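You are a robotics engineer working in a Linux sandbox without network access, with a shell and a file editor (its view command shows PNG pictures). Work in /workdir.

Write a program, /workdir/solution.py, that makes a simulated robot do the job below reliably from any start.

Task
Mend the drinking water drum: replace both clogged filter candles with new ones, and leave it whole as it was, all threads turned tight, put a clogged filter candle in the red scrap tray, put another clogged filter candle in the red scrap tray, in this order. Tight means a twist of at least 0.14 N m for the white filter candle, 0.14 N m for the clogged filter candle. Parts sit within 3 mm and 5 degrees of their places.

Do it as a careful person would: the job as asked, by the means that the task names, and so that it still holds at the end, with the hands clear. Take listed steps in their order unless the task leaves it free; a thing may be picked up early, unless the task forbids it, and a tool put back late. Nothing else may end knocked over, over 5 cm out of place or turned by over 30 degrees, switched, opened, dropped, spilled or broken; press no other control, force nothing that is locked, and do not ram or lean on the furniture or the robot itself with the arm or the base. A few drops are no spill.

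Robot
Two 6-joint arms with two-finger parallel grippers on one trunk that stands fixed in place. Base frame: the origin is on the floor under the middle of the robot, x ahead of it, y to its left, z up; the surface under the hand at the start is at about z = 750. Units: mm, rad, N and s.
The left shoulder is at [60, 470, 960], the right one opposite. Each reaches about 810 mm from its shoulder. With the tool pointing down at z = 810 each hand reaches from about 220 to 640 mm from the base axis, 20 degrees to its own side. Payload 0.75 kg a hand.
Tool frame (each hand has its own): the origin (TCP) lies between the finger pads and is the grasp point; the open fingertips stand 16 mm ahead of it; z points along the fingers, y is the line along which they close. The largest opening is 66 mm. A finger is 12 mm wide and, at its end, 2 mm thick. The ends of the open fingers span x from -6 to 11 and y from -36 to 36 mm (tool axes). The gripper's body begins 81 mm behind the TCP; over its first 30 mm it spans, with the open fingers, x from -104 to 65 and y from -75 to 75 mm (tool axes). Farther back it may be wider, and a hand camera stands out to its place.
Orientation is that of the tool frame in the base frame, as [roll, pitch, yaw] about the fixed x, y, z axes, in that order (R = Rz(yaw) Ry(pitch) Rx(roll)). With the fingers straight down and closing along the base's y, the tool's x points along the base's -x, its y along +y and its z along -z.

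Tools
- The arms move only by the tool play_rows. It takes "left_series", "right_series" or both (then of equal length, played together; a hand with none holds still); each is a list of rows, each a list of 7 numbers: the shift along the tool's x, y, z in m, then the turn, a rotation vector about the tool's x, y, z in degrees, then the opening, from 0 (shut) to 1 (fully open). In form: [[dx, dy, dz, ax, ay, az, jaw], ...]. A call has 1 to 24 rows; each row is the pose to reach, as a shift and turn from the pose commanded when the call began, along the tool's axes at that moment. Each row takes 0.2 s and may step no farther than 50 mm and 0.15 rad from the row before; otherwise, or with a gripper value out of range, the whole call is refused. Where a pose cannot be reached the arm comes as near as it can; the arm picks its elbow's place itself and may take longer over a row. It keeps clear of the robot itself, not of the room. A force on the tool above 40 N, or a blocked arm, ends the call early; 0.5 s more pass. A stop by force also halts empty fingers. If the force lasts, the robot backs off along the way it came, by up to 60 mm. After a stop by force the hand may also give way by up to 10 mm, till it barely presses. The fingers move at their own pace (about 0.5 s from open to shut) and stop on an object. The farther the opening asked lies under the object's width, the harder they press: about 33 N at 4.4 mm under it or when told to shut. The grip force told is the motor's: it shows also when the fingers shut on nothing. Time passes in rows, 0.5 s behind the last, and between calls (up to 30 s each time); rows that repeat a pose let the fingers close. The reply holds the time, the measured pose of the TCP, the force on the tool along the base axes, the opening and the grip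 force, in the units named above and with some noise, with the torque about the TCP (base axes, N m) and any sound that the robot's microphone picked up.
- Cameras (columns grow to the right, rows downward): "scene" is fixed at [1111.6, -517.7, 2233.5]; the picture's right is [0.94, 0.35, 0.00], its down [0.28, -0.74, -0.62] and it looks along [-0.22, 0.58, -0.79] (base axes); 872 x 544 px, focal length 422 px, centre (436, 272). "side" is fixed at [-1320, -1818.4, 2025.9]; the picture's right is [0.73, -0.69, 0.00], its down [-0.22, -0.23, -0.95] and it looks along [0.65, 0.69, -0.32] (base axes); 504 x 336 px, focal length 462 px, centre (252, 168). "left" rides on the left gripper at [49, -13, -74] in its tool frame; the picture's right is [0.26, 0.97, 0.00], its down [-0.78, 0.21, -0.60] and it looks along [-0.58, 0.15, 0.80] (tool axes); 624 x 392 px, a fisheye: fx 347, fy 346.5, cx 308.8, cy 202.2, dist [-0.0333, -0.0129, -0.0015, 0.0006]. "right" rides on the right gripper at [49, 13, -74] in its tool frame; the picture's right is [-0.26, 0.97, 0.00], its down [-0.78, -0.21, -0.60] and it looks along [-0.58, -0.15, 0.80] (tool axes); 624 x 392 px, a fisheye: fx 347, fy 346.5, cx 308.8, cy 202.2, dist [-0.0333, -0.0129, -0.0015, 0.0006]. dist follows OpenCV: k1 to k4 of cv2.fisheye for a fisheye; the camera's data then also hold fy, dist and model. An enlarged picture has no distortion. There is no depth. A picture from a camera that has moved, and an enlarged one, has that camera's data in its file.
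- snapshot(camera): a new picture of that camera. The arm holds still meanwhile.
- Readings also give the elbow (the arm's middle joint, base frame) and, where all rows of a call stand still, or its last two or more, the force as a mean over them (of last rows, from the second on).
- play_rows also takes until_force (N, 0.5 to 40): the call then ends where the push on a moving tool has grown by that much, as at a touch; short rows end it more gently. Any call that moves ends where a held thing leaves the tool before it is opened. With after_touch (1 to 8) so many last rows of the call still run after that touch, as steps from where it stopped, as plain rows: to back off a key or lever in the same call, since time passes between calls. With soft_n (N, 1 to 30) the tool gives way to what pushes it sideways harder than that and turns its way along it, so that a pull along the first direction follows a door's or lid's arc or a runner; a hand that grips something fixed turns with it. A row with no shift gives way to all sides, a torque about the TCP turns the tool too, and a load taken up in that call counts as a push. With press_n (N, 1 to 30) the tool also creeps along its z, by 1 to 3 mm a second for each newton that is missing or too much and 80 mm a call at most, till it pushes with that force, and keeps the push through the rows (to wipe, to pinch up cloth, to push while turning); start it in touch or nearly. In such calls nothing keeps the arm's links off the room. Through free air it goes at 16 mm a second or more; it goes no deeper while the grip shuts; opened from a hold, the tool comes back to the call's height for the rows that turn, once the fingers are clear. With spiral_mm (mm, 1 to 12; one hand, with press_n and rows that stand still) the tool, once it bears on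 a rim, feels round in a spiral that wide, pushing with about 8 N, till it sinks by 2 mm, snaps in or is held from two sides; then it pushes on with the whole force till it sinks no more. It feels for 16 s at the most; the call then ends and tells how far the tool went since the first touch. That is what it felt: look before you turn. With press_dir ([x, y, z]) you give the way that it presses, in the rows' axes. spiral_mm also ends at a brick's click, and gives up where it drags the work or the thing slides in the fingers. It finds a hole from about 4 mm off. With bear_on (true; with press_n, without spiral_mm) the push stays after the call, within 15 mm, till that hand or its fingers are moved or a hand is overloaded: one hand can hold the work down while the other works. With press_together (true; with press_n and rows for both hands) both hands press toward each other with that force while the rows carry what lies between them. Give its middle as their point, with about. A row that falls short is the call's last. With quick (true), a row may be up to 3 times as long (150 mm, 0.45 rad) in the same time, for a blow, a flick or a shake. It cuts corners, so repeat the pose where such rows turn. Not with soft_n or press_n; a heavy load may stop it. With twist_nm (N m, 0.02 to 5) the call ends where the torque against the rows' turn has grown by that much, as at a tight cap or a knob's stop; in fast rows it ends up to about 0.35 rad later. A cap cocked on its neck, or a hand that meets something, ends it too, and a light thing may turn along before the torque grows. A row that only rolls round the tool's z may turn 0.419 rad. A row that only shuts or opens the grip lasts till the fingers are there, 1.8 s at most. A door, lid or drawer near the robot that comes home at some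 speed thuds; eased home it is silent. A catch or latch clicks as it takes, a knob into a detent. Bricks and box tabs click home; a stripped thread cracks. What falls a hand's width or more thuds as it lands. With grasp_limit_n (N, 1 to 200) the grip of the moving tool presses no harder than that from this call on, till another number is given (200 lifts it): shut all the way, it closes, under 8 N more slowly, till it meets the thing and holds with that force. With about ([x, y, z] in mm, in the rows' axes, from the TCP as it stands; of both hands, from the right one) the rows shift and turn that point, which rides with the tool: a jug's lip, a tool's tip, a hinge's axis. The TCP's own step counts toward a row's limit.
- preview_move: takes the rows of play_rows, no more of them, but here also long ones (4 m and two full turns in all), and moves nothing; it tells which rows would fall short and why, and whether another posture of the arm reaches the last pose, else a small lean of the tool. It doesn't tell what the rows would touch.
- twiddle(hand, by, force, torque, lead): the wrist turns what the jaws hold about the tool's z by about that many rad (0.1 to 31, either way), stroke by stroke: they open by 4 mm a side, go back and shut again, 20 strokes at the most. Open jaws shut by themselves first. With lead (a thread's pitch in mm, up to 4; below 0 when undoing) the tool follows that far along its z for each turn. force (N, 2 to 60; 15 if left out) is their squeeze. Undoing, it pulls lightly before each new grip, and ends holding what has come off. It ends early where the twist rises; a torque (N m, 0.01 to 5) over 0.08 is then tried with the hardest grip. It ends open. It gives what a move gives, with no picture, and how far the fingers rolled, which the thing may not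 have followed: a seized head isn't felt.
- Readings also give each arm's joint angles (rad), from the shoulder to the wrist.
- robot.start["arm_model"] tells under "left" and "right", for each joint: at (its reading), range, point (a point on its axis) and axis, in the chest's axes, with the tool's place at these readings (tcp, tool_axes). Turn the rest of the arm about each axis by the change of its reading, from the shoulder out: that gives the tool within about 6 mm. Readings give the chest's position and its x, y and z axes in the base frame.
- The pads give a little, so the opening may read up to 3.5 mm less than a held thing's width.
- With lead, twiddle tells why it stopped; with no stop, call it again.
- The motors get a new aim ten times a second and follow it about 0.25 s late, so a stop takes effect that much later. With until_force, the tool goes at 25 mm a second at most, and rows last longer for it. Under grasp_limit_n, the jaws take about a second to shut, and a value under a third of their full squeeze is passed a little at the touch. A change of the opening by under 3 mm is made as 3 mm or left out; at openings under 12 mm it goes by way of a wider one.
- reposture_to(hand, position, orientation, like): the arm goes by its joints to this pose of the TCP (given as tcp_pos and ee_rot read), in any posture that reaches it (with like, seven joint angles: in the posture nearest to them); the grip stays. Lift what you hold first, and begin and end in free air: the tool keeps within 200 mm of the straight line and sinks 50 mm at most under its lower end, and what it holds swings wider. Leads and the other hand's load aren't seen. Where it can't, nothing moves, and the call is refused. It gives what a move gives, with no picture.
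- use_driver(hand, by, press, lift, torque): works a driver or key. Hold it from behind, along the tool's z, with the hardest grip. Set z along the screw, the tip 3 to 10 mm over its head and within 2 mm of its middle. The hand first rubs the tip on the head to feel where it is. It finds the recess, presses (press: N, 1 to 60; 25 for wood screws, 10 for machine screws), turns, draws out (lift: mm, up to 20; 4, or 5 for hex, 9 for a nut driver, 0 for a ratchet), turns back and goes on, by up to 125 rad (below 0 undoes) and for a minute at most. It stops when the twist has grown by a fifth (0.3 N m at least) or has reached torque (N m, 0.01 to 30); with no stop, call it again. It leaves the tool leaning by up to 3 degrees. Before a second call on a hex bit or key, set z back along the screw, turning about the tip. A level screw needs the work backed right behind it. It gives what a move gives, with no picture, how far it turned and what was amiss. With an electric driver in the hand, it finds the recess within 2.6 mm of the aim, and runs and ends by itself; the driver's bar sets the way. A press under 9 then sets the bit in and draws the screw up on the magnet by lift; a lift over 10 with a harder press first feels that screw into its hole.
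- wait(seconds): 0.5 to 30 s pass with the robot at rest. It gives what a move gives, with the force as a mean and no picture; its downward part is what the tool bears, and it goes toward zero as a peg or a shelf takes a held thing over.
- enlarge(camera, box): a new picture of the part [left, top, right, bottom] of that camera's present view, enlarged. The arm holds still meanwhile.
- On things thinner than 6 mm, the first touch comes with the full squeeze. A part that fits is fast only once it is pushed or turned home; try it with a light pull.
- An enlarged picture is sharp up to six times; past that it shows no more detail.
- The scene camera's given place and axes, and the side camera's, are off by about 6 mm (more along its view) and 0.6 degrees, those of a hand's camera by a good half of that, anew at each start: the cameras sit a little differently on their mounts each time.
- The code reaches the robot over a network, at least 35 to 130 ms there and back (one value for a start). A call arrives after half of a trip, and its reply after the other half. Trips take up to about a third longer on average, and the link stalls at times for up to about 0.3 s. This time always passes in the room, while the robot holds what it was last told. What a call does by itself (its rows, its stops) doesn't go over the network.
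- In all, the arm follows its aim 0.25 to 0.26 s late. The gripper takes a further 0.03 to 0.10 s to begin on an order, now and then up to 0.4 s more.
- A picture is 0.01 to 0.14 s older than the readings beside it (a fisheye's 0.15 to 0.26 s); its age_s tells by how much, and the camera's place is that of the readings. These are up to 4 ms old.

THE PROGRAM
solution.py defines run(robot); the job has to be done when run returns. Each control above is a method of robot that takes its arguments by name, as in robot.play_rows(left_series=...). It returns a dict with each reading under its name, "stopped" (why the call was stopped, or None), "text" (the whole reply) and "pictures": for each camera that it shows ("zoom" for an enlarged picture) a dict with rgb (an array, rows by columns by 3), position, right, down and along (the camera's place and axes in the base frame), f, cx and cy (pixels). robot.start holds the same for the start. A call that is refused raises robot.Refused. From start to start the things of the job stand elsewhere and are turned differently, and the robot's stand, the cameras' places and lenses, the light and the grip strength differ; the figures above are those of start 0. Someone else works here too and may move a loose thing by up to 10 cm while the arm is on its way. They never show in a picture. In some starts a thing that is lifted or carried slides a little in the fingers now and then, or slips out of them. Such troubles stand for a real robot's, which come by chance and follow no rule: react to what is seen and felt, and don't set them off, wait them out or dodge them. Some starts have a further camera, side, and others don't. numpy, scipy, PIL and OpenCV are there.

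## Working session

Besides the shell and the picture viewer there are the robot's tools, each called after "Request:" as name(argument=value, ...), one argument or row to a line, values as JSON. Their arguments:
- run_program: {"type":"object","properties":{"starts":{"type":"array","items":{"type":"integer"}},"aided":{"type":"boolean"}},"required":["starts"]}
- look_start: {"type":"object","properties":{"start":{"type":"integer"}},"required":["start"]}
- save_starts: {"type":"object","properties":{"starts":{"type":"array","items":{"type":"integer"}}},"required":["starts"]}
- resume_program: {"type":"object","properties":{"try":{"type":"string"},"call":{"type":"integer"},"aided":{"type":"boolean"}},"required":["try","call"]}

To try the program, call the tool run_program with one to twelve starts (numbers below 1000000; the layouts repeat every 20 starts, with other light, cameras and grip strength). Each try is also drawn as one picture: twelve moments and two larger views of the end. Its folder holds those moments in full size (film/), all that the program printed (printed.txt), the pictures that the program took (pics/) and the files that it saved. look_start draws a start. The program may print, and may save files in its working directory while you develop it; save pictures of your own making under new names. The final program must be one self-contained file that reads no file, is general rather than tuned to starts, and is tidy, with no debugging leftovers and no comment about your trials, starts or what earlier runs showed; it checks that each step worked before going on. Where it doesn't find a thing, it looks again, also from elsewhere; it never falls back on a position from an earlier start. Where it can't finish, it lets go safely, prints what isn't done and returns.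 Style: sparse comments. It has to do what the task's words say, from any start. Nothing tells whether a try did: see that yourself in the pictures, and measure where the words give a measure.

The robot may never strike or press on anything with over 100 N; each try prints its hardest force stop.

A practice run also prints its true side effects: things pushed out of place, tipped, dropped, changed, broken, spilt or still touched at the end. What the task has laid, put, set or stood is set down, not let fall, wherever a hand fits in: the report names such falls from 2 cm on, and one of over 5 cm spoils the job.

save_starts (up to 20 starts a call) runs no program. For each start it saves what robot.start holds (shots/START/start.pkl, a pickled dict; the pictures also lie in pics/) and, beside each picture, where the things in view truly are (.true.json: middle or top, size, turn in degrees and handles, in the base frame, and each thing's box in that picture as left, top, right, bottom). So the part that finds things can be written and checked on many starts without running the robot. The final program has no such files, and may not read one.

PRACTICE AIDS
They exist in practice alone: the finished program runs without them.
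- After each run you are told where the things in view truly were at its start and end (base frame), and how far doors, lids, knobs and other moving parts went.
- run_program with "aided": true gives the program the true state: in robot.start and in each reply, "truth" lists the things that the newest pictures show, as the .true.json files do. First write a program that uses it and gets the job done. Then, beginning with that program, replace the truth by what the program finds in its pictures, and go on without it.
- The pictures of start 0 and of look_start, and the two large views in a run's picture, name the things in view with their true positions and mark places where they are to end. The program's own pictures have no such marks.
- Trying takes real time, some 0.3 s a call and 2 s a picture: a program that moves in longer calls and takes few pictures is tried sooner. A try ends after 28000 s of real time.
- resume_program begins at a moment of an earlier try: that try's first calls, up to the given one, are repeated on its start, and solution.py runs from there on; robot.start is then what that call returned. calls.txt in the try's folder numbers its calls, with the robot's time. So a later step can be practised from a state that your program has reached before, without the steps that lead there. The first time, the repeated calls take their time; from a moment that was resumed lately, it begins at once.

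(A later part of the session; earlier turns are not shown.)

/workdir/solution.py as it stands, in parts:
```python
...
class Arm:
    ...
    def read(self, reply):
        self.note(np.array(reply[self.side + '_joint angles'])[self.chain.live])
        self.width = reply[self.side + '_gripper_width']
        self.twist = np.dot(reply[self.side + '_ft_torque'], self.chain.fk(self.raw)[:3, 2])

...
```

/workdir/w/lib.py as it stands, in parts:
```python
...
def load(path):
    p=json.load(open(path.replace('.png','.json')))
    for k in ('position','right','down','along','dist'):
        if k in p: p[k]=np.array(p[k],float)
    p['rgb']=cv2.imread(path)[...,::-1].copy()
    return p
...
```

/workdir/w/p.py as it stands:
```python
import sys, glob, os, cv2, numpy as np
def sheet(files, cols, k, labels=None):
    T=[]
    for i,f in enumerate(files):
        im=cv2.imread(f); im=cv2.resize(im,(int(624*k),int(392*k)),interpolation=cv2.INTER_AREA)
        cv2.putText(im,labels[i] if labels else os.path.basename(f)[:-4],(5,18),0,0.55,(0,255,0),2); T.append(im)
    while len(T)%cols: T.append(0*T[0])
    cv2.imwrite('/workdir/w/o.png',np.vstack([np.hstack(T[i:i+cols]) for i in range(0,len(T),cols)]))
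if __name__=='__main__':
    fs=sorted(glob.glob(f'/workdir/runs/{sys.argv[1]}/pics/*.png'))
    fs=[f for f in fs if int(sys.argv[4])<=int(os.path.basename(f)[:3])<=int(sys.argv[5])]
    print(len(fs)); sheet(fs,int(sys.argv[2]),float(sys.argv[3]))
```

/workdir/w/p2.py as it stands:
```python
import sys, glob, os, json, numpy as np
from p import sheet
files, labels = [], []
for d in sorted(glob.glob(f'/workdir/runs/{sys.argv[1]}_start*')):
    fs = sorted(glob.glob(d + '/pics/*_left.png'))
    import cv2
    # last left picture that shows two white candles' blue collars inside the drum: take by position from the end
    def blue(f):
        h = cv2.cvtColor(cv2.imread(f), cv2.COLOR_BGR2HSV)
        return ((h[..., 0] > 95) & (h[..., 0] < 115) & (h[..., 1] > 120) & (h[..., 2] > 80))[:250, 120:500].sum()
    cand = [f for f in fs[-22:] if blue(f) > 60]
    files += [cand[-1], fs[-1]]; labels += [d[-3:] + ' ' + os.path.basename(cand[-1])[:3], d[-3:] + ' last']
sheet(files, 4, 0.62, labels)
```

```bash
cd /workdir && cat src/vision.py; python3 - <<'EOF'
import ast,re,collections
src=open('/workdir/solution.py').read()
t=ast.parse(src)
words=collections.Counter(re.findall(r'[A-Za-z_]\w*',src))
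for n in ast.walk(t):
    if isinstance(n,(ast.FunctionDef,ast.ClassDef)) and words[n.name]<2 and not n.name.startswith('__'): print('unused def',n.name)
    if isinstance(n,ast.Name) and isinstance(n.ctx,ast.Store) and words[n.id]<2: print('unused name',n.id,n.lineno)
    if isinstance(n,ast.Attribute) and isinstance(n.ctx,ast.Store) and words[n.attr]<2: print('unused attr',n.attr,n.lineno)
    if isinstance(n,(ast.Import,ast.ImportFrom)):
        for a in n.names:
            if words[(a.asname or a.name).split('.')[0]]<2: print('unused import',a.name)
print(re.findall(r'open\(|pickle|truth|imwrite|sleep',src), len(src.splitlines()))
EOF
```

```text
def camera_pose(picture):
    axes = np.c_[picture['right'], picture['down'], picture['along']]
    return pose(picture['position'], Rotation.from_matrix(axes).as_matrix())


class View:
    """A picture, the place that it was taken from, and what is in the way."""

    def __init__(self, picture, T, screens=(), others=()):
        self.lens, self.T, self.others = picture, T, others
        self.rgb = cv2.GaussianBlur(picture['rgb'].astype(np.float32), (0, 0), 0.9)
        self.open = np.pad(np.ones(np.subtract(self.rgb.shape[:2], 8), np.uint8), 4)
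        for points in screens:
            cv2.fillConvexPoly(self.open, cv2.convexHull(self.pixels(points).astype(np.int32)), 0)

    @property
    def eye(self):
        return self.T[:3, 3]

    def bend(self, angle):
        """How far from the picture's centre a ray falls, in focal lengths."""
        if self.lens.get('model') != 'fisheye':
            return np.tan(np.minimum(angle, 1.5))
        return angle * np.polyval([*self.lens['dist'][::-1], 1], np.minimum(angle, 1.3) ** 2)

    def pixels(self, points):
        p, lens = apply(inv(self.T), points), self.lens
        r = norm(p[..., :2], axis=-1, keepdims=True) + 1e-9
        spot = p[..., :2] / r * self.bend(np.arctan2(r, p[..., 2:]))
        return spot * (lens['f'], lens.get('fy', lens['f'])) + (lens['cx'], lens['cy'])

    def rays(self, pixels):
        lens, angles = self.lens, np.linspace(0, 1.3, 200)
        spot = (np.asarray(pixels, float) - (lens['cx'], lens['cy'])) / (lens['f'], lens.get('fy', lens['f']))
        angle = np.interp(norm(spot, axis=-1, keepdims=True), self.bend(angles), angles)
        return np.concatenate([unit(spot) * np.sin(angle), np.cos(angle)], axis=-1) @ self.T[:3, :3].T

    def sample(self, points):
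        """The colours at a grid of points, and which of them are in sight."""
        at = self.pixels(points).astype(np.float32)
        return (cv2.remap(self.rgb, at, None, cv2.INTER_LINEAR, borderMode=cv2.BORDER_REPLICATE),
                cv2.remap(self.open, at, None, cv2.INTER_NEAREST) > 0)

    def spot(self, pixel, height):
        ray = self.rays(pixel)
        return self.eye + ray * (height - self.eye[2]) / min(ray[2], -0.1)

    def blobs(self, tint, height):
        """Where the largest patches of a tint lie, if they are at this height."""
        mask = (tinted(self.rgb, tint) > 0.5) * self.open
        _, _, stats, centres = cv2.connectedComponentsWithStats(cv2.dilate(mask, np.ones((7, 7))))
        return [self.spot(centres[k], height) for k in np.argsort(-stats[:, 4])[:8] if k and stats[k, 4] > 90]

    def outline(self, thing, T, whole=False):
        """Evenly spread points of a thing's outline in sight, a pixel's step outward at each, and the tints."""
        eye = apply(inv(T), self.eye)
        rows = thing.outline(eye)
        rows = moved(T, rows[~thing.hides(rows[:, :3], eye)])
        for other in () if whole else self.others:
            if other is not thing and not other.lost:
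                back = inv(other.T)
                rows = rows[~other.hides(apply(back, rows[:, :3]), apply(back, self.eye))]
        ray = rows[:, :3] - self.eye
        pixel = norm(ray, axis=1, keepdims=True) / self.lens['f']
        across = np.cross(rows[:, 3:6], unit(ray)) / pixel
        keep = np.diff(np.floor(np.cumsum(norm(across, axis=1)) / 5), prepend=0) > 0
        keep &= whole | self.sample(np.r_[rows[:, :3], [self.eye]][None])[1][0, :-1]
        across = unit(across) * np.sign(np.sum(across * rows[:, 6:9], axis=1, keepdims=True)) * pixel
        return rows[keep, :3], across[keep], rows[keep, 9]

    def edges(self, points, steps, tints, reach):
        """How clear an edge there is at each pixel across an outline, and its exact place."""
        s = np.arange(-reach - 3, reach + 4)
        aside = unit(np.cross(steps, points - self.eye)) * norm(steps, axis=1, keepdims=True)
        lines = points[:, None] + s[:, None] * steps[:, None]
        (a, _), (b, seen), (c, _) = (self.sample(lines + k * aside[:, None]) for k in (-1.5, 0, 1.5))
        line = (a + b + c) / 3
        slope = norm(line[:, 4:-2] - line[:, 2:-4], axis=2)
        skew = norm(a - c, axis=2)[:, 3:-3] * 2 / 3
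        contrast = np.maximum(slope - skew, 0) / (line[:, 3:-3].mean(2) + 70)
        clear = contrast ** 2 / (contrast ** 2 + 0.06 ** 2) * seen[:, 3:-3]
        for tint in (BLUE, RED):
            shade = tinted(line, tint)
            rise = np.maximum(shade[:, 1:-5], shade[:, :-6]) - np.minimum(shade[:, 5:-1], shade[:, 6:])
            clear[tints == tint] *= np.clip(0.3 + rise * 1.5, 0.3, 1)[tints == tint]
        before, after = np.roll(slope, 1, axis=1), np.roll(slope, -1, axis=1)
        clear[(slope <= before) | (slope < after)] = 0
        clear[:, [0, -1]] = 0
        return clear, s[3:-3] + np.clip((before - after) / (2 * (before + after - 2 * slope) - 1e-6), -0.5, 0.5)

    def match(self, thing, T, spread):
        """Fits a thing's outline near a pose; the columns of spread are its likely errors."""
        middle = pose(thing.MIDDLE)
        prior, x, fit = T @ middle, np.zeros(spread.shape[1]), Fit(self, thing, T)
        for widths in ((5, 3, 2, 1.3), (3, 2, 1.3), (1.3, 1)):
            points, steps, tints = self.outline(thing, fit.T)
            if len(points) < 12:
                return Fit(self, thing, T)
            normals = steps / np.sum(steps ** 2, axis=1, keepdims=True)
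            J = np.c_[normals, np.cross(points - apply(fit.T, thing.MIDDLE), normals)]
            A, rows = J @ spread, np.arange(len(points))
            reach = int(np.clip(3 * norm(A, axis=1).max(), 10, 70)) if widths[0] == 5 else 12
            clear, place = self.edges(points, steps, tints, reach)
            tries = np.random.default_rng(0).normal(size=(2000 if widths[0] == 5 else 1, len(x))) * 1.3
            tries[0] = 0
            for width in widths:
                mass, pull = gaussian_filter1d([clear, clear * place], width, mode='constant') * width * 2.5
                for _ in range(3):
                    at = np.clip(np.rint(tries @ A.T).astype(int) + reach, 0, 2 * reach)
                    score = np.minimum(mass[rows, at], 1).sum(1) - np.sum((x + tries) ** 2, axis=1)
                    best = np.argsort(-score)[:60]
                    m, p = mass[rows, at[best]] + 1e-9, pull[rows, at[best]]
                    weight = m / (m + 0.3) / 2
                    H = (A.T * weight[:, None]) @ A + np.eye(len(x))
                    tries = np.linalg.solve(H, ((weight * p / m) @ A - x)[..., None])[..., 0]
            x = x + tries[0]
            glare = self.sample(points[:, None] + [[-3], [0], [3]] * steps[:, None])[0].min((1, 2)) > 243
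            marks = np.c_[np.minimum(m[0] * 1.2, 1), 1 - 0.6 * glare, tints]
            fit = Fit(self, thing, nudged(prior, spread @ x) @ inv(middle), J.T * weight[0] @ J, marks)
        return fit

    def track(self, thing, T, spread):
        """A fit near a pose, or farther off where that is clearly better."""
        fit = self.match(thing, T, spread)
        if fit.support < 0.72:
            far = self.match(thing, self.match(thing, T, 3 * spread).T, spread)
            if far.support > fit.support + 0.08:
                return far
        return fit

    def scan(self, thing, guesses, radius=40):
        """The likeliest poses of a thing within a level shift of some guesses."""
        slopes = cv2.Sobel(self.rgb, -1, 1, 0) + 1j * cv2.Sobel(self.rgb, -1, 0, 1)
        faint = 0.2 * (self.rgb.mean(2) + 70)
        grain = np.sum(slopes ** 2, 2) / (np.sum(abs(slopes) ** 2, 2) + faint ** 2) * self.open
        grain = cv2.GaussianBlur(np.dstack([grain.real, grain.imag]).astype(np.float32), (0, 0), 2.5)
        found = []
        for T in guesses:
            points, steps, _ = self.outline(thing, T, whole=True)
            if len(points) < 12:
                continue
            points, steps = (v[::len(points) // 50 + 1] for v in (points, steps))
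            across = (self.pixels(points + steps) - self.pixels(points)) @ (1, 1j)
            step = max(norm(steps, axis=1).mean() * 4, radius / 20)
            line = np.arange(-radius, radius + step, step)
            shifts = np.array(list(itertools.product(line, line, [0])))
            seen = cv2.remap(grain, self.pixels(points + shifts[:, None]).astype(np.float32), None, cv2.INTER_LINEAR)
            score = np.mean((seen @ (1, 1j) * np.exp(-2j * np.angle(across))).real, axis=1)
            found.append((score.max(), shifted(T, shifts[score.argmax()])))
        best = []
        for _, T in sorted(found, key=lambda f: -f[0]):
            if len(best) < 8 and all(norm(gap(T, B) * [1, 1, 0.3, 60, 60, 60]) > 15 for B in best):
                best.append(T)
        return best

    def find(self, thing, guesses, radius=40):
        """The best fit of a thing around some guesses, or None."""
        fits = [self.match(thing, T, loose(6, 3)) for T in self.scan(thing, guesses, radius)]
        fits = [fit for fit in fits if fit.sure and thing.admits(fit)]
        return max(fits, key=lambda fit: fit.hits.sum() * fit.support, default=None)


class Fit:
    """A thing's pose in a view, with marks for its outline's points: the edge found, the edge due, the tint."""

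    def __init__(self, view, thing, T, information=np.zeros((6, 6)), marks=np.zeros((0, 3))):
        self.view, self.thing, self.T, self.information = view, thing, T, information
        self.hits, self.due, self.tints = marks.T
        self.support = self.hits.sum() / (self.due.sum() + 8)
        self.sure = self.support > 0.5

    def share(self, tint):
        return self.hits[self.tints == tint].sum() / (self.due[self.tints == tint].sum() + 2)


def tinted(rgb, tint):
    """How surely colours are of a tint, from 0 to 1."""
    r, g, b = np.moveaxis(np.log(rgb + 25), -1, 0)
    if tint == BLUE:
        return np.clip((b - r - 0.15) / 0.3, 0, 1)
    return np.clip((r - g - 1.5 * np.maximum(g - b, 0) - 0.15) / 0.3, 0, 1)
unused def run
[] 1828
```

```bash
cd /workdir && cmp solution.py old/solution_ctx13a.py && echo same
```

```text
same
```

Request:
run_program(
  starts=[148,149,150,151,152,153,154,155,156,157,158,159],
)

```text
start 148: the program ran to its end; ended at 1073 s after 606 calls; force stops 0; side effects: none; picture: runs/033_start148/film.png
truly, at the start (base frame, mm): drum lid middle [480.0, 350.0, 930.0], turned -90.0 degrees; white filter candle middle [385.0, -95.0, 826.0], turned -90.0 degrees; white filter candle middle [385.0, -185.0, 826.0], turned -90.0 degrees; scrap top [523.0, -135.0, 763.0], turned -90.0 degrees; filter drum middle [480.0, 350.0, 838.0], turned -90.0 degrees; red scrap tray middle [523.0, -135.0, 786.0], turned -90.0 degrees; filter board middle [615.0, 150.0, 762.0], turned -90.0 degrees
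truly, at the end (base frame, mm): drum lid middle [461.0, 353.0, 930.0], turned -92.0 degrees; white filter candle middle [462.0, 404.0, 849.0], turned 113.0 degrees; white filter candle middle [458.0, 304.0, 849.0], turned 25.0 degrees; clogged filter candle middle [523.0, -180.0, 788.0], turned -112.0 degrees; clogged filter candle middle [539.0, -87.0, 787.0], turned 109.0 degrees; scrap top [525.0, -134.0, 763.0], turned -90.0 degrees
Done.

start 149: the program ran to its end; ended at 1154 s after 674 calls; force stops 0; side effects: none; picture: runs/033_start149/film.png
truly, at the start (base frame, mm): drum lid middle [430.0, 250.0, 930.0], turned -90.0 degrees; white filter candle middle [335.0, -195.0, 826.0], turned -90.0 degrees; white filter candle middle [335.0, -285.0, 826.0], turned -90.0 degrees; scrap top [473.0, -235.0, 763.0], turned -90.0 degrees; filter drum middle [430.0, 250.0, 838.0], turned -90.0 degrees; red scrap tray middle [473.0, -235.0, 786.0], turned -90.0 degrees; filter board middle [565.0, 50.0, 762.0], turned -90.0 degrees
truly, at the end (base frame, mm): drum lid middle [429.0, 253.0, 930.0], turned -90.0 degrees; white filter candle middle [429.0, 303.0, 849.0], turned 144.0 degrees; white filter candle middle [427.0, 203.0, 849.0], turned 1.0 degrees; clogged filter candle middle [476.0, -195.0, 787.0], turned 98.0 degrees; clogged filter candle middle [465.0, -277.0, 787.0], turned -98.0 degrees; scrap top [474.0, -234.0, 763.0], turned -90.0 degrees
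Done.

start 150: the program ran to its end; ended at 1315 s after 775 calls; force stops 0; side effects: none; picture: runs/033_start150/film.png
truly, at the start (base frame, mm): drum lid middle [530.0, 150.0, 930.0], turned -90.0 degrees; white filter candle middle [435.0, -295.0, 826.0], turned -90.0 degrees; white filter candle middle [435.0, -385.0, 826.0], turned -90.0 degrees; scrap top [573.0, -335.0, 763.0], turned -90.0 degrees
truly, at the end (base frame, mm): drum lid middle [522.0, 153.0, 930.0], turned -90.0 degrees; white filter candle middle [521.0, 203.0, 849.0], turned 36.0 degrees; white filter candle middle [520.0, 103.0, 849.0], turned 31.0 degrees; clogged filter candle middle [574.0, -374.0, 787.0], turned 97.0 degrees; clogged filter candle middle [585.0, -292.0, 787.0], turned 104.0 degrees; scrap top [576.0, -335.0, 763.0], turned -90.0 degrees
Done.

start 151: the program ran to its end; ended at 1164 s after 694 calls; force stops 0; side effects: none; picture: runs/033_start151/film.png
truly, at the start (base frame, mm): drum lid middle [480.0, 200.0, 930.0], turned -90.0 degrees; white filter candle middle [385.0, -245.0, 826.0], turned -90.0 degrees; white filter candle middle [385.0, -335.0, 826.0], turned -90.0 degrees; scrap top [523.0, -285.0, 763.0], turned -90.0 degrees; red scrap tray middle [523.0, -285.0, 786.0], turned -90.0 degrees; filter board middle [615.0, 0.0, 762.0], turned -90.0 degrees
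truly, at the end (base frame, mm): drum lid middle [476.0, 203.0, 930.0], turned -84.0 degrees; white filter candle middle [476.0, 254.0, 849.0], turned 114.0 degrees; white filter candle middle [476.0, 154.0, 849.0], turned 18.0 degrees; clogged filter candle middle [525.0, -242.0, 787.0], turned 98.0 degrees; clogged filter candle middle [534.0, -331.0, 787.0], turned 80.0 degrees; scrap top [524.0, -285.0, 763.0], turned -90.0 degrees
Done.

start 152: the program ran to its end; ended at 1273 s after 735 calls; force stops 2, the hardest at 40 N; side effects: none; picture: runs/033_start152/film.png
truly, at the start (base frame, mm): drum lid middle [530.0, 300.0, 930.0], turned -90.0 degrees; white filter candle middle [435.0, -145.0, 826.0], turned -90.0 degrees; white filter candle middle [435.0, -235.0, 826.0], turned -90.0 degrees; scrap top [573.0, -185.0, 763.0], turned -90.0 degrees; filter drum middle [530.0, 300.0, 838.0], turned -90.0 degrees; red scrap tray middle [573.0, -185.0, 786.0], turned -90.0 degrees
truly, at the end (base frame, mm): drum lid middle [525.0, 295.0, 930.0], turned -90.0 degrees; white filter candle middle [526.0, 347.0, 849.0], turned 91.0 degrees; white filter candle middle [525.0, 247.0, 849.0], turned 65.0 degrees; clogged filter candle middle [585.0, -229.0, 787.0], turned -109.0 degrees; clogged filter candle middle [582.0, -140.0, 787.0], turned 109.0 degrees; scrap top [575.0, -184.0, 763.0], turned -90.0 degrees
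Trouble: the lid was not seen at its place.
Trouble: the left arm was stopped.
Trouble: the left arm was stopped.
Done.

start 153: the program ran to its end; ended at 1228 s after 721 calls; force stops 0; side effects: none; picture: runs/033_start153/film.png
truly, at the start (base frame, mm): drum lid middle [430.0, 150.0, 930.0], turned -90.0 degrees; white filter candle middle [335.0, -295.0, 826.0], turned -90.0 degrees; white filter candle middle [335.0, -385.0, 826.0], turned -90.0 degrees; scrap top [473.0, -335.0, 763.0], turned -90.0 degrees; red scrap tray middle [473.0, -335.0, 786.0], turned -90.0 degrees; filter drum middle [430.0, 150.0, 838.0], turned -90.0 degrees; filter board middle [565.0, -50.0, 762.0], turned -90.0 degrees
truly, at the end (base frame, mm): drum lid middle [427.0, 151.0, 930.0], turned -88.0 degrees; white filter candle middle [428.0, 200.0, 849.0], turned 60.0 degrees; white filter candle middle [426.0, 100.0, 849.0], turned 16.0 degrees; clogged filter candle middle [473.0, -289.0, 787.0], turned 99.0 degrees; clogged filter candle middle [477.0, -372.0, 787.0], turned -100.0 degrees; scrap top [475.0, -333.0, 763.0], turned -90.0 degrees
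Done.

start 154: the program ran to its end; ended at 1155 s after 686 calls; force stops 0; side effects: none; picture: runs/033_start154/film.png
truly, at the start (base frame, mm): drum lid middle [430.0, 200.0, 930.0], turned -90.0 degrees; white filter candle middle [335.0, -245.0, 826.0], turned -90.0 degrees; white filter candle middle [335.0, -335.0, 826.0], turned -90.0 degrees; scrap top [473.0, -285.0, 763.0], turned -90.0 degrees; filter drum middle [430.0, 200.0, 838.0], turned -90.0 degrees; red scrap tray middle [473.0, -285.0, 786.0], turned -90.0 degrees; filter board middle [565.0, 0.0, 762.0], turned -90.0 degrees
truly, at the end (base frame, mm): drum lid middle [418.0, 200.0, 930.0], turned -91.0 degrees; white filter candle middle [419.0, 248.0, 849.0], turned 62.0 degrees; white filter candle middle [414.0, 149.0, 849.0], turned -6.0 degrees; clogged filter candle middle [476.0, -241.0, 787.0], turned -81.0 degrees; clogged filter candle middle [477.0, -328.0, 787.0], turned -98.0 degrees; scrap top [474.0, -284.0, 763.0], turned -90.0 degrees
Done.

start 155: the program ran to its end; ended at 1121 s after 666 calls; force stops 0; side effects: none; picture: runs/033_start155/film.png
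truly, at the start (base frame, mm): drum lid middle [480.0, 150.0, 930.0], turned -90.0 degrees; white filter candle middle [385.0, -295.0, 826.0], turned -90.0 degrees; white filter candle middle [385.0, -385.0, 826.0], turned -90.0 degrees; scrap top [523.0, -335.0, 763.0], turned -90.0 degrees; red scrap tray middle [523.0, -335.0, 786.0], turned -90.0 degrees; filter board middle [615.0, -50.0, 762.0], turned -90.0 degrees
truly, at the end (base frame, mm): drum lid middle [482.0, 155.0, 930.0], turned -92.0 degrees; white filter candle middle [480.0, 205.0, 849.0], turned 41.0 degrees; white filter candle middle [479.0, 105.0, 849.0], turned 28.0 degrees; clogged filter candle middle [521.0, -275.0, 787.0], turned 88.0 degrees; clogged filter candle middle [526.0, -377.0, 787.0], turned 81.0 degrees; scrap top [525.0, -333.0, 763.0], turned -90.0 degrees
Done.

start 156: the program ran to its end; ended at 1187 s after 714 calls; force stops 0; side effects: none; picture: runs/033_start156/film.png
truly, at the start (base frame, mm): drum lid middle [530.0, 300.0, 930.0], turned -90.0 degrees; white filter candle middle [435.0, -145.0, 826.0], turned -90.0 degrees; white filter candle middle [435.0, -235.0, 826.0], turned -90.0 degrees; scrap top [573.0, -185.0, 763.0], turned -90.0 degrees; filter drum middle [530.0, 300.0, 838.0], turned -90.0 degrees; red scrap tray middle [573.0, -185.0, 786.0], turned -90.0 degrees
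truly, at the end (base frame, mm): drum lid middle [524.0, 290.0, 930.0], turned -102.0 degrees; white filter candle middle [529.0, 341.0, 849.0], turned 93.0 degrees; white filter candle middle [518.0, 241.0, 849.0], turned 66.0 degrees; clogged filter candle middle [587.0, -227.0, 787.0], turned -112.0 degrees; clogged filter candle middle [585.0, -139.0, 787.0], turned 109.0 degrees; scrap top [575.0, -182.0, 763.0], turned -90.0 degrees
Done.

start 157: the program ran to its end; ended at 1119 s after 628 calls; force stops 0; side effects: none; picture: runs/033_start157/film.png
truly, at the start (base frame, mm): drum lid middle [430.0, 250.0, 930.0], turned -90.0 degrees; white filter candle middle [335.0, -195.0, 826.0], turned -90.0 degrees; white filter candle middle [335.0, -285.0, 826.0], turned -90.0 degrees; scrap top [473.0, -235.0, 763.0], turned -90.0 degrees; filter drum middle [430.0, 250.0, 838.0], turned -90.0 degrees; red scrap tray middle [473.0, -235.0, 786.0], turned -90.0 degrees; filter board middle [565.0, 50.0, 762.0], turned -90.0 degrees
truly, at the end (base frame, mm): drum lid middle [426.0, 260.0, 930.0], turned -88.0 degrees; white filter candle middle [425.0, 308.0, 849.0], turned 121.0 degrees; white filter candle middle [424.0, 208.0, 849.0], turned 1.0 degrees; clogged filter candle middle [474.0, -191.0, 787.0], turned 98.0 degrees; clogged filter candle middle [467.0, -274.0, 787.0], turned -99.0 degrees; scrap top [475.0, -234.0, 763.0], turned -90.0 degrees
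Done.

start 158: the program ran to its end; ended at 1167 s after 710 calls; force stops 0; side effects: none; picture: runs/033_start158/film.png
truly, at the start (base frame, mm): drum lid middle [530.0, 250.0, 930.0], turned -90.0 degrees; white filter candle middle [435.0, -195.0, 826.0], turned -90.0 degrees; white filter candle middle [435.0, -285.0, 826.0], turned -90.0 degrees; scrap top [573.0, -235.0, 763.0], turned -90.0 degrees; filter drum middle [530.0, 250.0, 838.0], turned -90.0 degrees; red scrap tray middle [573.0, -235.0, 786.0], turned -90.0 degrees
truly, at the end (base frame, mm): drum lid middle [531.0, 260.0, 930.0], turned -94.0 degrees; white filter candle middle [532.0, 310.0, 849.0], turned 88.0 degrees; white filter candle middle [525.0, 210.0, 849.0], turned 63.0 degrees; clogged filter candle middle [576.0, -195.0, 787.0], turned 98.0 degrees; clogged filter candle middle [582.0, -279.0, 787.0], turned 87.0 degrees; scrap top [574.0, -234.0, 763.0], turned -90.0 degrees
Done.

start 159: the program ran to its end; ended at 1206 s after 678 calls; force stops 0; side effects: none; picture: runs/033_start159/film.png
truly, at the start (base frame, mm): drum lid middle [530.0, 350.0, 930.0], turned -90.0 degrees; white filter candle middle [435.0, -95.0, 826.0], turned -90.0 degrees; white filter candle middle [435.0, -185.0, 826.0], turned -90.0 degrees; scrap top [573.0, -135.0, 763.0], turned -90.0 degrees; filter drum middle [530.0, 350.0, 838.0], turned -90.0 degrees; red scrap tray middle [573.0, -135.0, 786.0], turned -90.0 degrees; filter board middle [665.0, 150.0, 762.0], turned -90.0 degrees
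truly, at the end (base frame, mm): drum lid middle [525.0, 361.0, 930.0], turned -89.0 degrees; white filter candle middle [524.0, 409.0, 849.0], turned -120.0 degrees; white filter candle middle [522.0, 309.0, 849.0], turned 74.0 degrees; clogged filter candle middle [584.0, -188.0, 787.0], turned -107.0 degrees; clogged filter candle middle [578.0, -100.0, 787.0], turned 112.0 degrees; scrap top [573.0, -142.0, 763.0], turned -88.0 degrees
Done.
```

```bash
cd /workdir && grep reposture runs/033_start152/calls.txt; ls runs/033_start152/pics/*.png | xargs -n1 basename | tr '\n' ' '; echo; python3 w/p.py 033_start152 5 0.5 45 150; cp w/o.png w/o1.png; cd w && python3 p2.py 033
```

```text
1 1.6 s reposture_to
3 7.0 s reposture_to
643 1124.9 s reposture_to
000_left.png 000_right.png 000_scene.png 000_side.png 006_left.png 010_right.png 014_right.png 018_right.png 022_right.png 025_right.png 029_right.png 032_right.png 039_left.png 043_left.png 047_left.png 050_left.png 052_left.png 055_left.png 059_left.png 062_left.png 065_left.png 074_left.png 076_left.png 084_left.png 088_left.png 093_left.png 097_left.png 102_left.png 115_left.png 117_left.png 130_left.png 146_left.png 161_left.png 174_left.png 177_left.png 182_left.png 186_right.png 189_right.png 197_right.png 201_right.png 210_right.png 215_right.png 217_right.png 223_right.png 224_right.png 232_right.png 235_left.png 237_left.png 246_left.png 250_left.png 254_left.png 261_left.png 263_left.png 273_left.png 286_left.png 297_left.png 310_left.png 333_left.png 350_left.png 356_left.png 357_left.png 361_left.png 363_left.png 368_left.png 379_left.png 391_left.png 402_left.png 415_left.png 424_left.png 426_left.png 431_left.png 435_right.png 437_right.png 444_right.png 448_right.png 457_right.png 460_right.png 462_right.png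 467_right.png 468_right.png 475_right.png 478_left.png 480_left.png 490_left.png 493_left.png 496_left.png 503_left.png 509_left.png 512_left.png 514_left.png 523_left.png 526_left.png 540_left.png 543_left.png 545_left.png 556_left.png 558_left.png 572_left.png 575_left.png 583_left.png 588_left.png 592_left.png 615_left.png 635_left.png 636_left.png 638_left.png 643_left.png 645_left.png 655_left.png 656_left.png 661_left.png 663_left.png 665_left.png 669_left.png 671_left.png 676_left.png 680_left.png 683_left.png 685_left.png 693_left.png 697_left.png 701_left.png 705_left.png 715_left.png 717_left.png 725_left.png 729_left.png 732_right.png 735_right.png 738_right.png 748_right.png 749_right.png 752_right.png 761_right.png 763_right.png 766_right.png 768_right.png 770_right.png 775_right.png 776_right.png 778_right.png 787_right.png 
18
```

View /workdir/w/o.png

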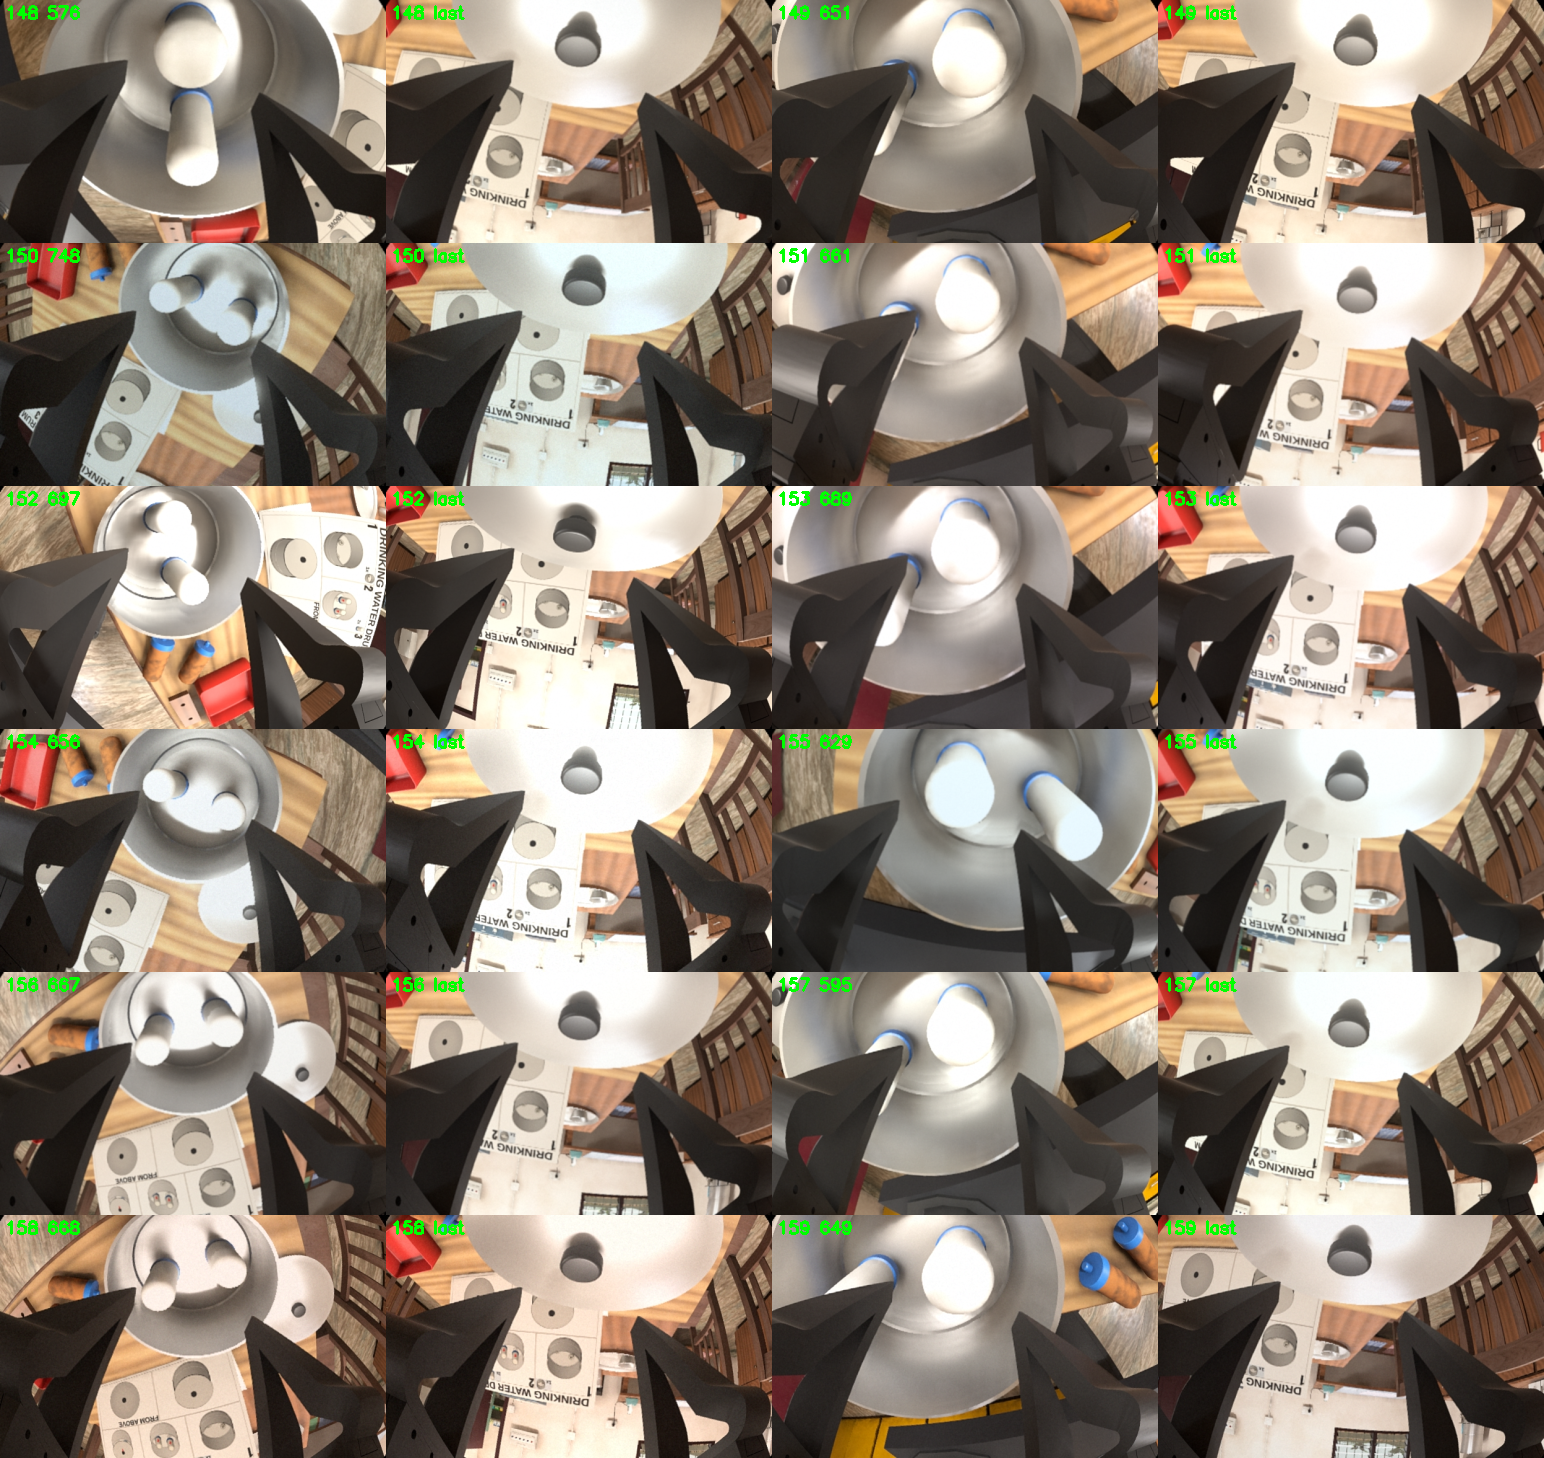

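View /workdir/runs/033_start152/film.png

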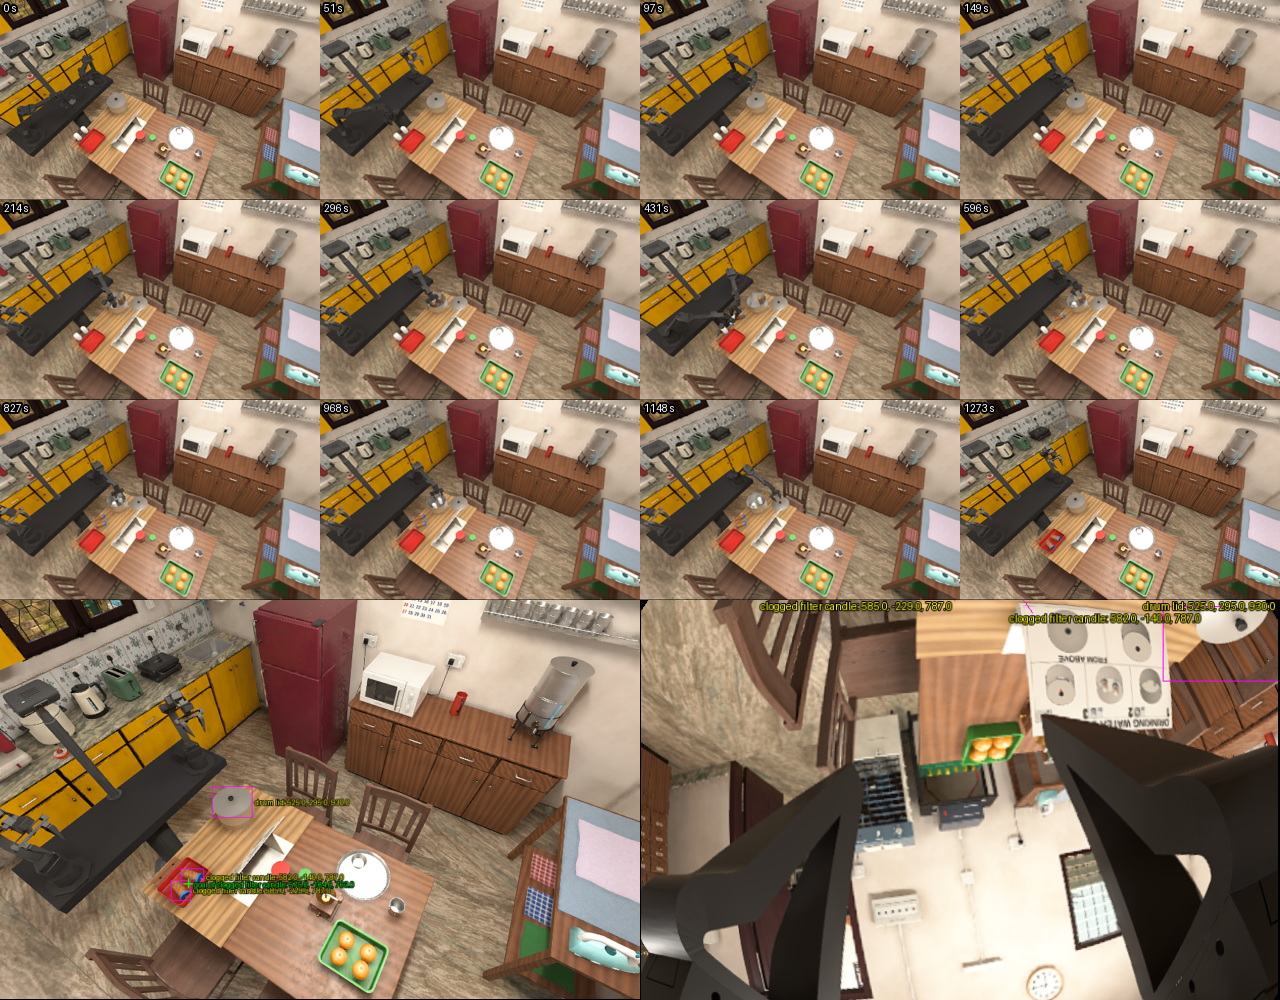

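```bash
cd /workdir && python3 w/p.py 033_start152 4 0.66 655 729; python3 - <<'EOF'
import json,glob,os,numpy as np
for f in sorted(glob.glob('/workdir/runs/033_start152/pics/*_left.json')):
    n=int(os.path.basename(f)[:3])
    if n>=655 or 55<=n<=90:
        j=json.load(open(f)); print(n, np.round(j['position'],1), np.round(j['along'],3))
EOF
sed -n '605,690p' runs/033_start152/calls.txt | tr '\n' ';'
```

```text
19
55 [ 372.   320.5 1157.7] [ 0.39   0.112 -0.914]
59 [ 376.4   55.9 1052.1] [ 0.548 -0.722 -0.422]
62 [ 406.6  326.6 1053.2] [ 0.918 -0.139 -0.37 ]
65 [ 426.3  319.4 1021.5] [ 0.922 -0.134 -0.364]
74 [ 443.8  310.1 1031.6] [ 0.917 -0.147 -0.372]
76 [ 616.5  502.1 1027.6] [ 0.918 -0.142 -0.371]
84 [582.  507.1 897.1] [ 0.925 -0.14  -0.353]
88 [ 430.   332.8 1159.1] [ 0.602 -0.178 -0.779]
655 [ 571.6  228.1 1033.1] [-0.534  0.234 -0.813]
656 [ 571.6  228.1 1033.4] [-0.533  0.234 -0.813]
661 [576.2 463.9 903.5] [ 0.914  0.183 -0.363]
663 [ 503.8  474.  1026.6] [ 0.787  0.033 -0.616]
665 [ 426.2  330.5 1158.5] [ 0.596 -0.18  -0.783]
669 [620.  465.7 886.9] [ 0.969 -0.088 -0.232]
671 [645.3 455.  858.5] [ 0.966 -0.097 -0.238]
676 [ 665.7  447.6 1015.7] [ 0.965 -0.099 -0.243]
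680 [ 653.3  439.  1029.1] [ 0.953 -0.096 -0.287]
683 [ 646.   457.1 1027. ] [ 0.951 -0.09  -0.295]
685 [ 632.1  496.6 1015.5] [ 0.962 -0.106 -0.252]
693 [592.3 510.5 893.5] [ 0.969 -0.116 -0.218]
697 [ 454.8  376.9 1157.4] [ 0.214 -0.523 -0.825]
701 [584.  500.  888.9] [ 0.975 -0.039 -0.22 ]
705 [609.8 494.9 857.4] [ 0.969 -0.029 -0.246]
715 [ 630.1  493.6 1020.9] [ 0.971 -0.03  -0.236]
717 [ 429.5  298.8 1025.3] [ 0.972 -0.014 -0.234]
725 [431.2 297.7 979.9] [ 0.972 -0.029 -0.233]
729 [ 385.2  308.9 1037.7] [ 0.972 -0.04  -0.23 ]
605 1050.6 s snapshot;606 1051.1 s snapshot;607 1052.6 s play_rows;608 1059.2 s play_rows;609 1062.4 s play_rows;610 1065.3 s play_rows;611 1065.4 s snapshot;612 1069.0 s play_rows;613 1069.1 s snapshot;614 1077.2 s play_rows;615 1077.3 s snapshot;616 1089.4 s play_rows;617 1091.0 s play_rows;618 1091.1 s snapshot;619 1092.7 s play_rows;620 1092.8 s snapshot;621 1094.5 s play_rows;622 1095.6 s play_rows;623 1096.8 s play_rows;624 1100.3 s play_rows;625 1100.4 s snapshot;626 1101.7 s play_rows;627 1103.0 s play_rows;628 1104.5 s play_rows;629 1104.6 s snapshot;630 1105.9 s play_rows;631 1107.1 s play_rows;632 1107.6 s snapshot;633 1109.0 s play_rows;634 1109.1 s snapshot;635 1112.6 s play_rows;636 1113.7 s play_rows;637 1114.7 s play_rows;638 1116.5 s play_rows;639 1117.5 s play_rows;640 1118.7 s play_rows;641 1121.2 s play_rows;642 1121.2 s snapshot;643 1124.9 s reposture_to;644 1126.5 s play_rows;645 1131.2 s play_rows;646 1131.3 s snapshot;647 1139.9 s play_rows;648 1144.5 s play_rows;649 1146.1 s play_rows;650 1146.2 s snapshot;651 1147.8 s play_rows;652 1148.8 s play_rows;653 1148.9 s snapshot;654 1150.7 s play_rows;655 1151.7 s play_rows;656 1152.8 s play_rows;657 1153.9 s play_rows;658 1154.9 s play_rows;659 1155.9 s play_rows;660 1157.1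 s play_rows;661 1160.6 s play_rows;662 1161.7 s play_rows;663 1161.8 s snapshot;664 1165.2 s play_rows;665 1165.3 s snapshot;666 1166.8 s play_rows;667 1167.9 s play_rows;668 1168.9 s play_rows;669 1169.9 s play_rows;670 1170.9 s play_rows;671 1171.9 s play_rows;672 1173.8 s play_rows;673 1173.8 s snapshot;674 1175.0 s play_rows;675 1176.4 s play_rows;676 1178.6 s play_rows;677 1178.7 s snapshot;678 1182.4 s play_rows;679 1188.0 s play_rows;680 1188.1 s snapshot;681 1191.4 s play_rows;682 1195.1 s play_rows;683 1195.2 s snapshot;684 1196.6 s play_rows;685 1197.6 s play_rows;686 1197.7 s snapshot;687 1199.7 s play_rows;688 1200.7 s play_rows;689 1201.7 s play_rows;690 1202.7 s play_rows;
```

View /workdir/w/o.png

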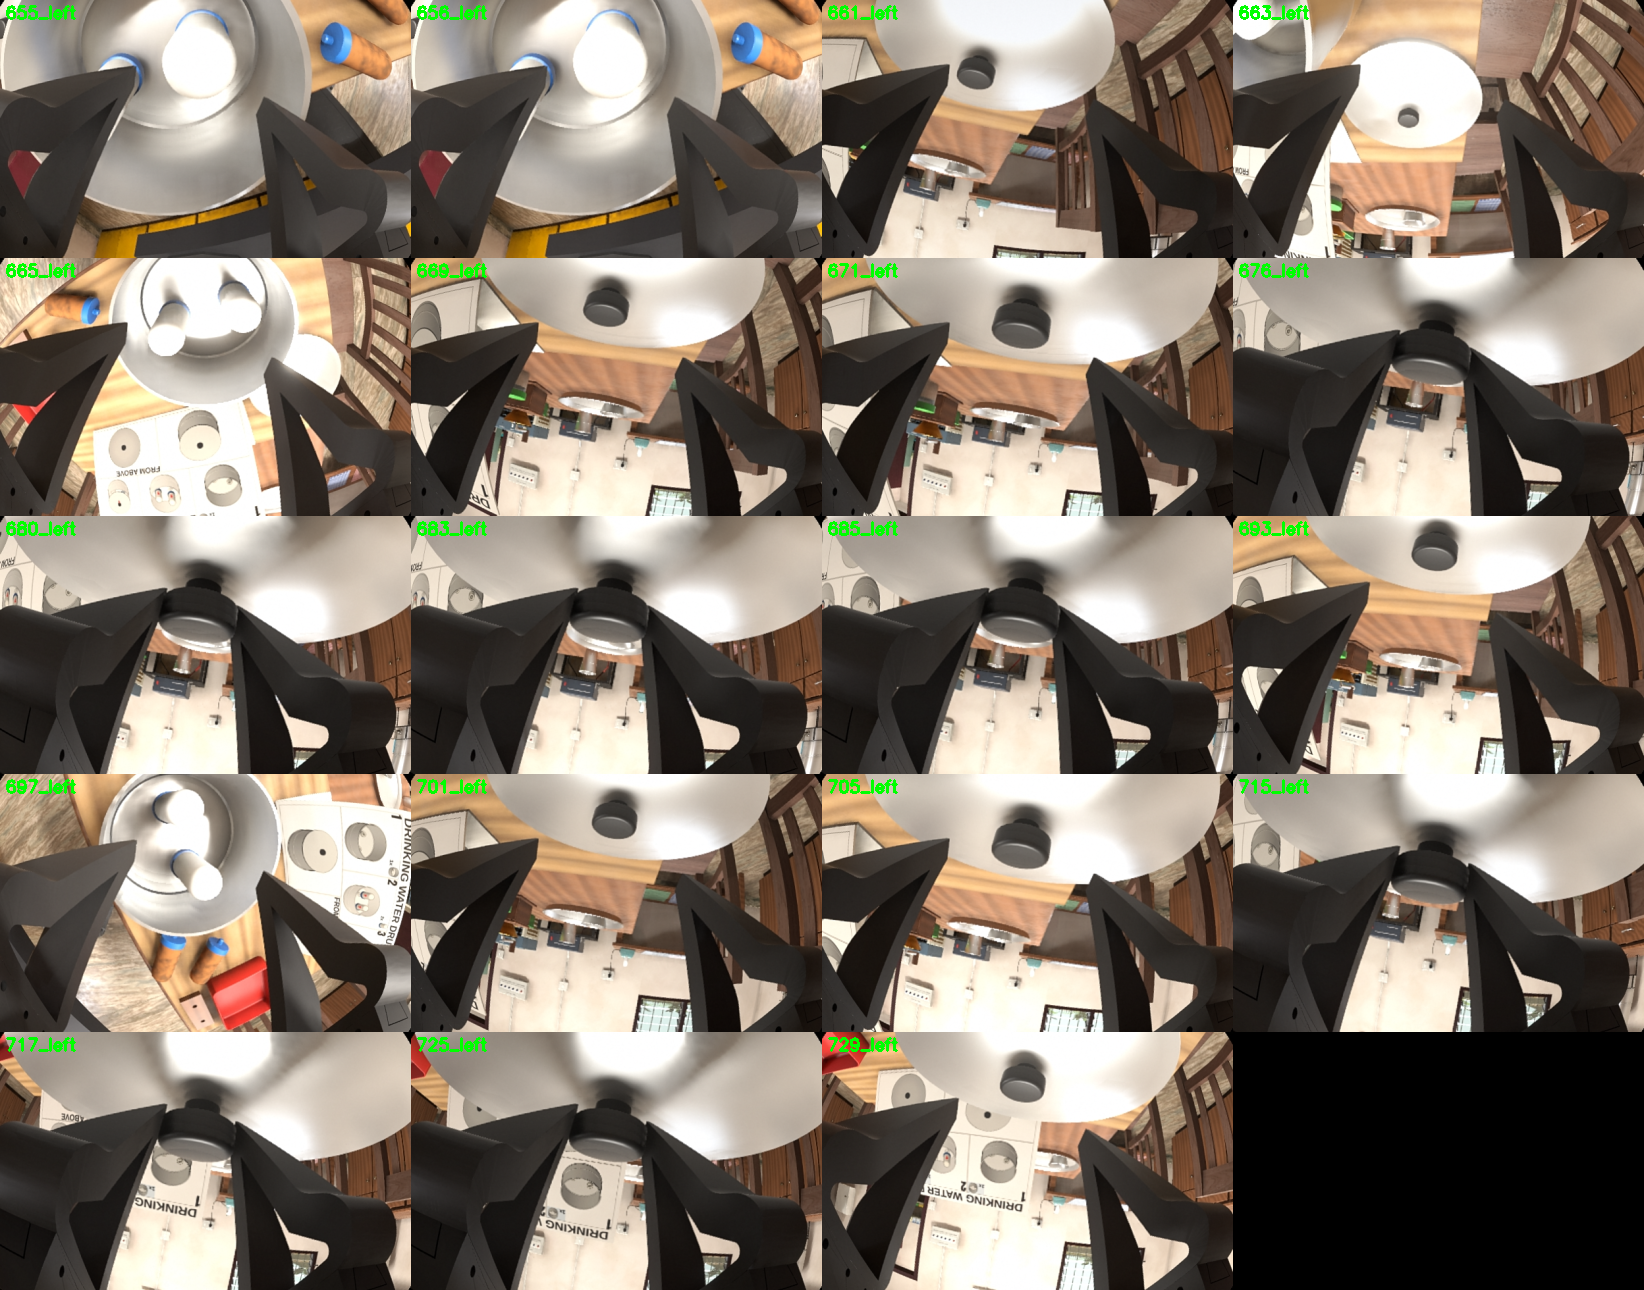

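```bash
cd /workdir && python3 w/p.py 033_start159 7 0.38 370 660
```

```text
43
```

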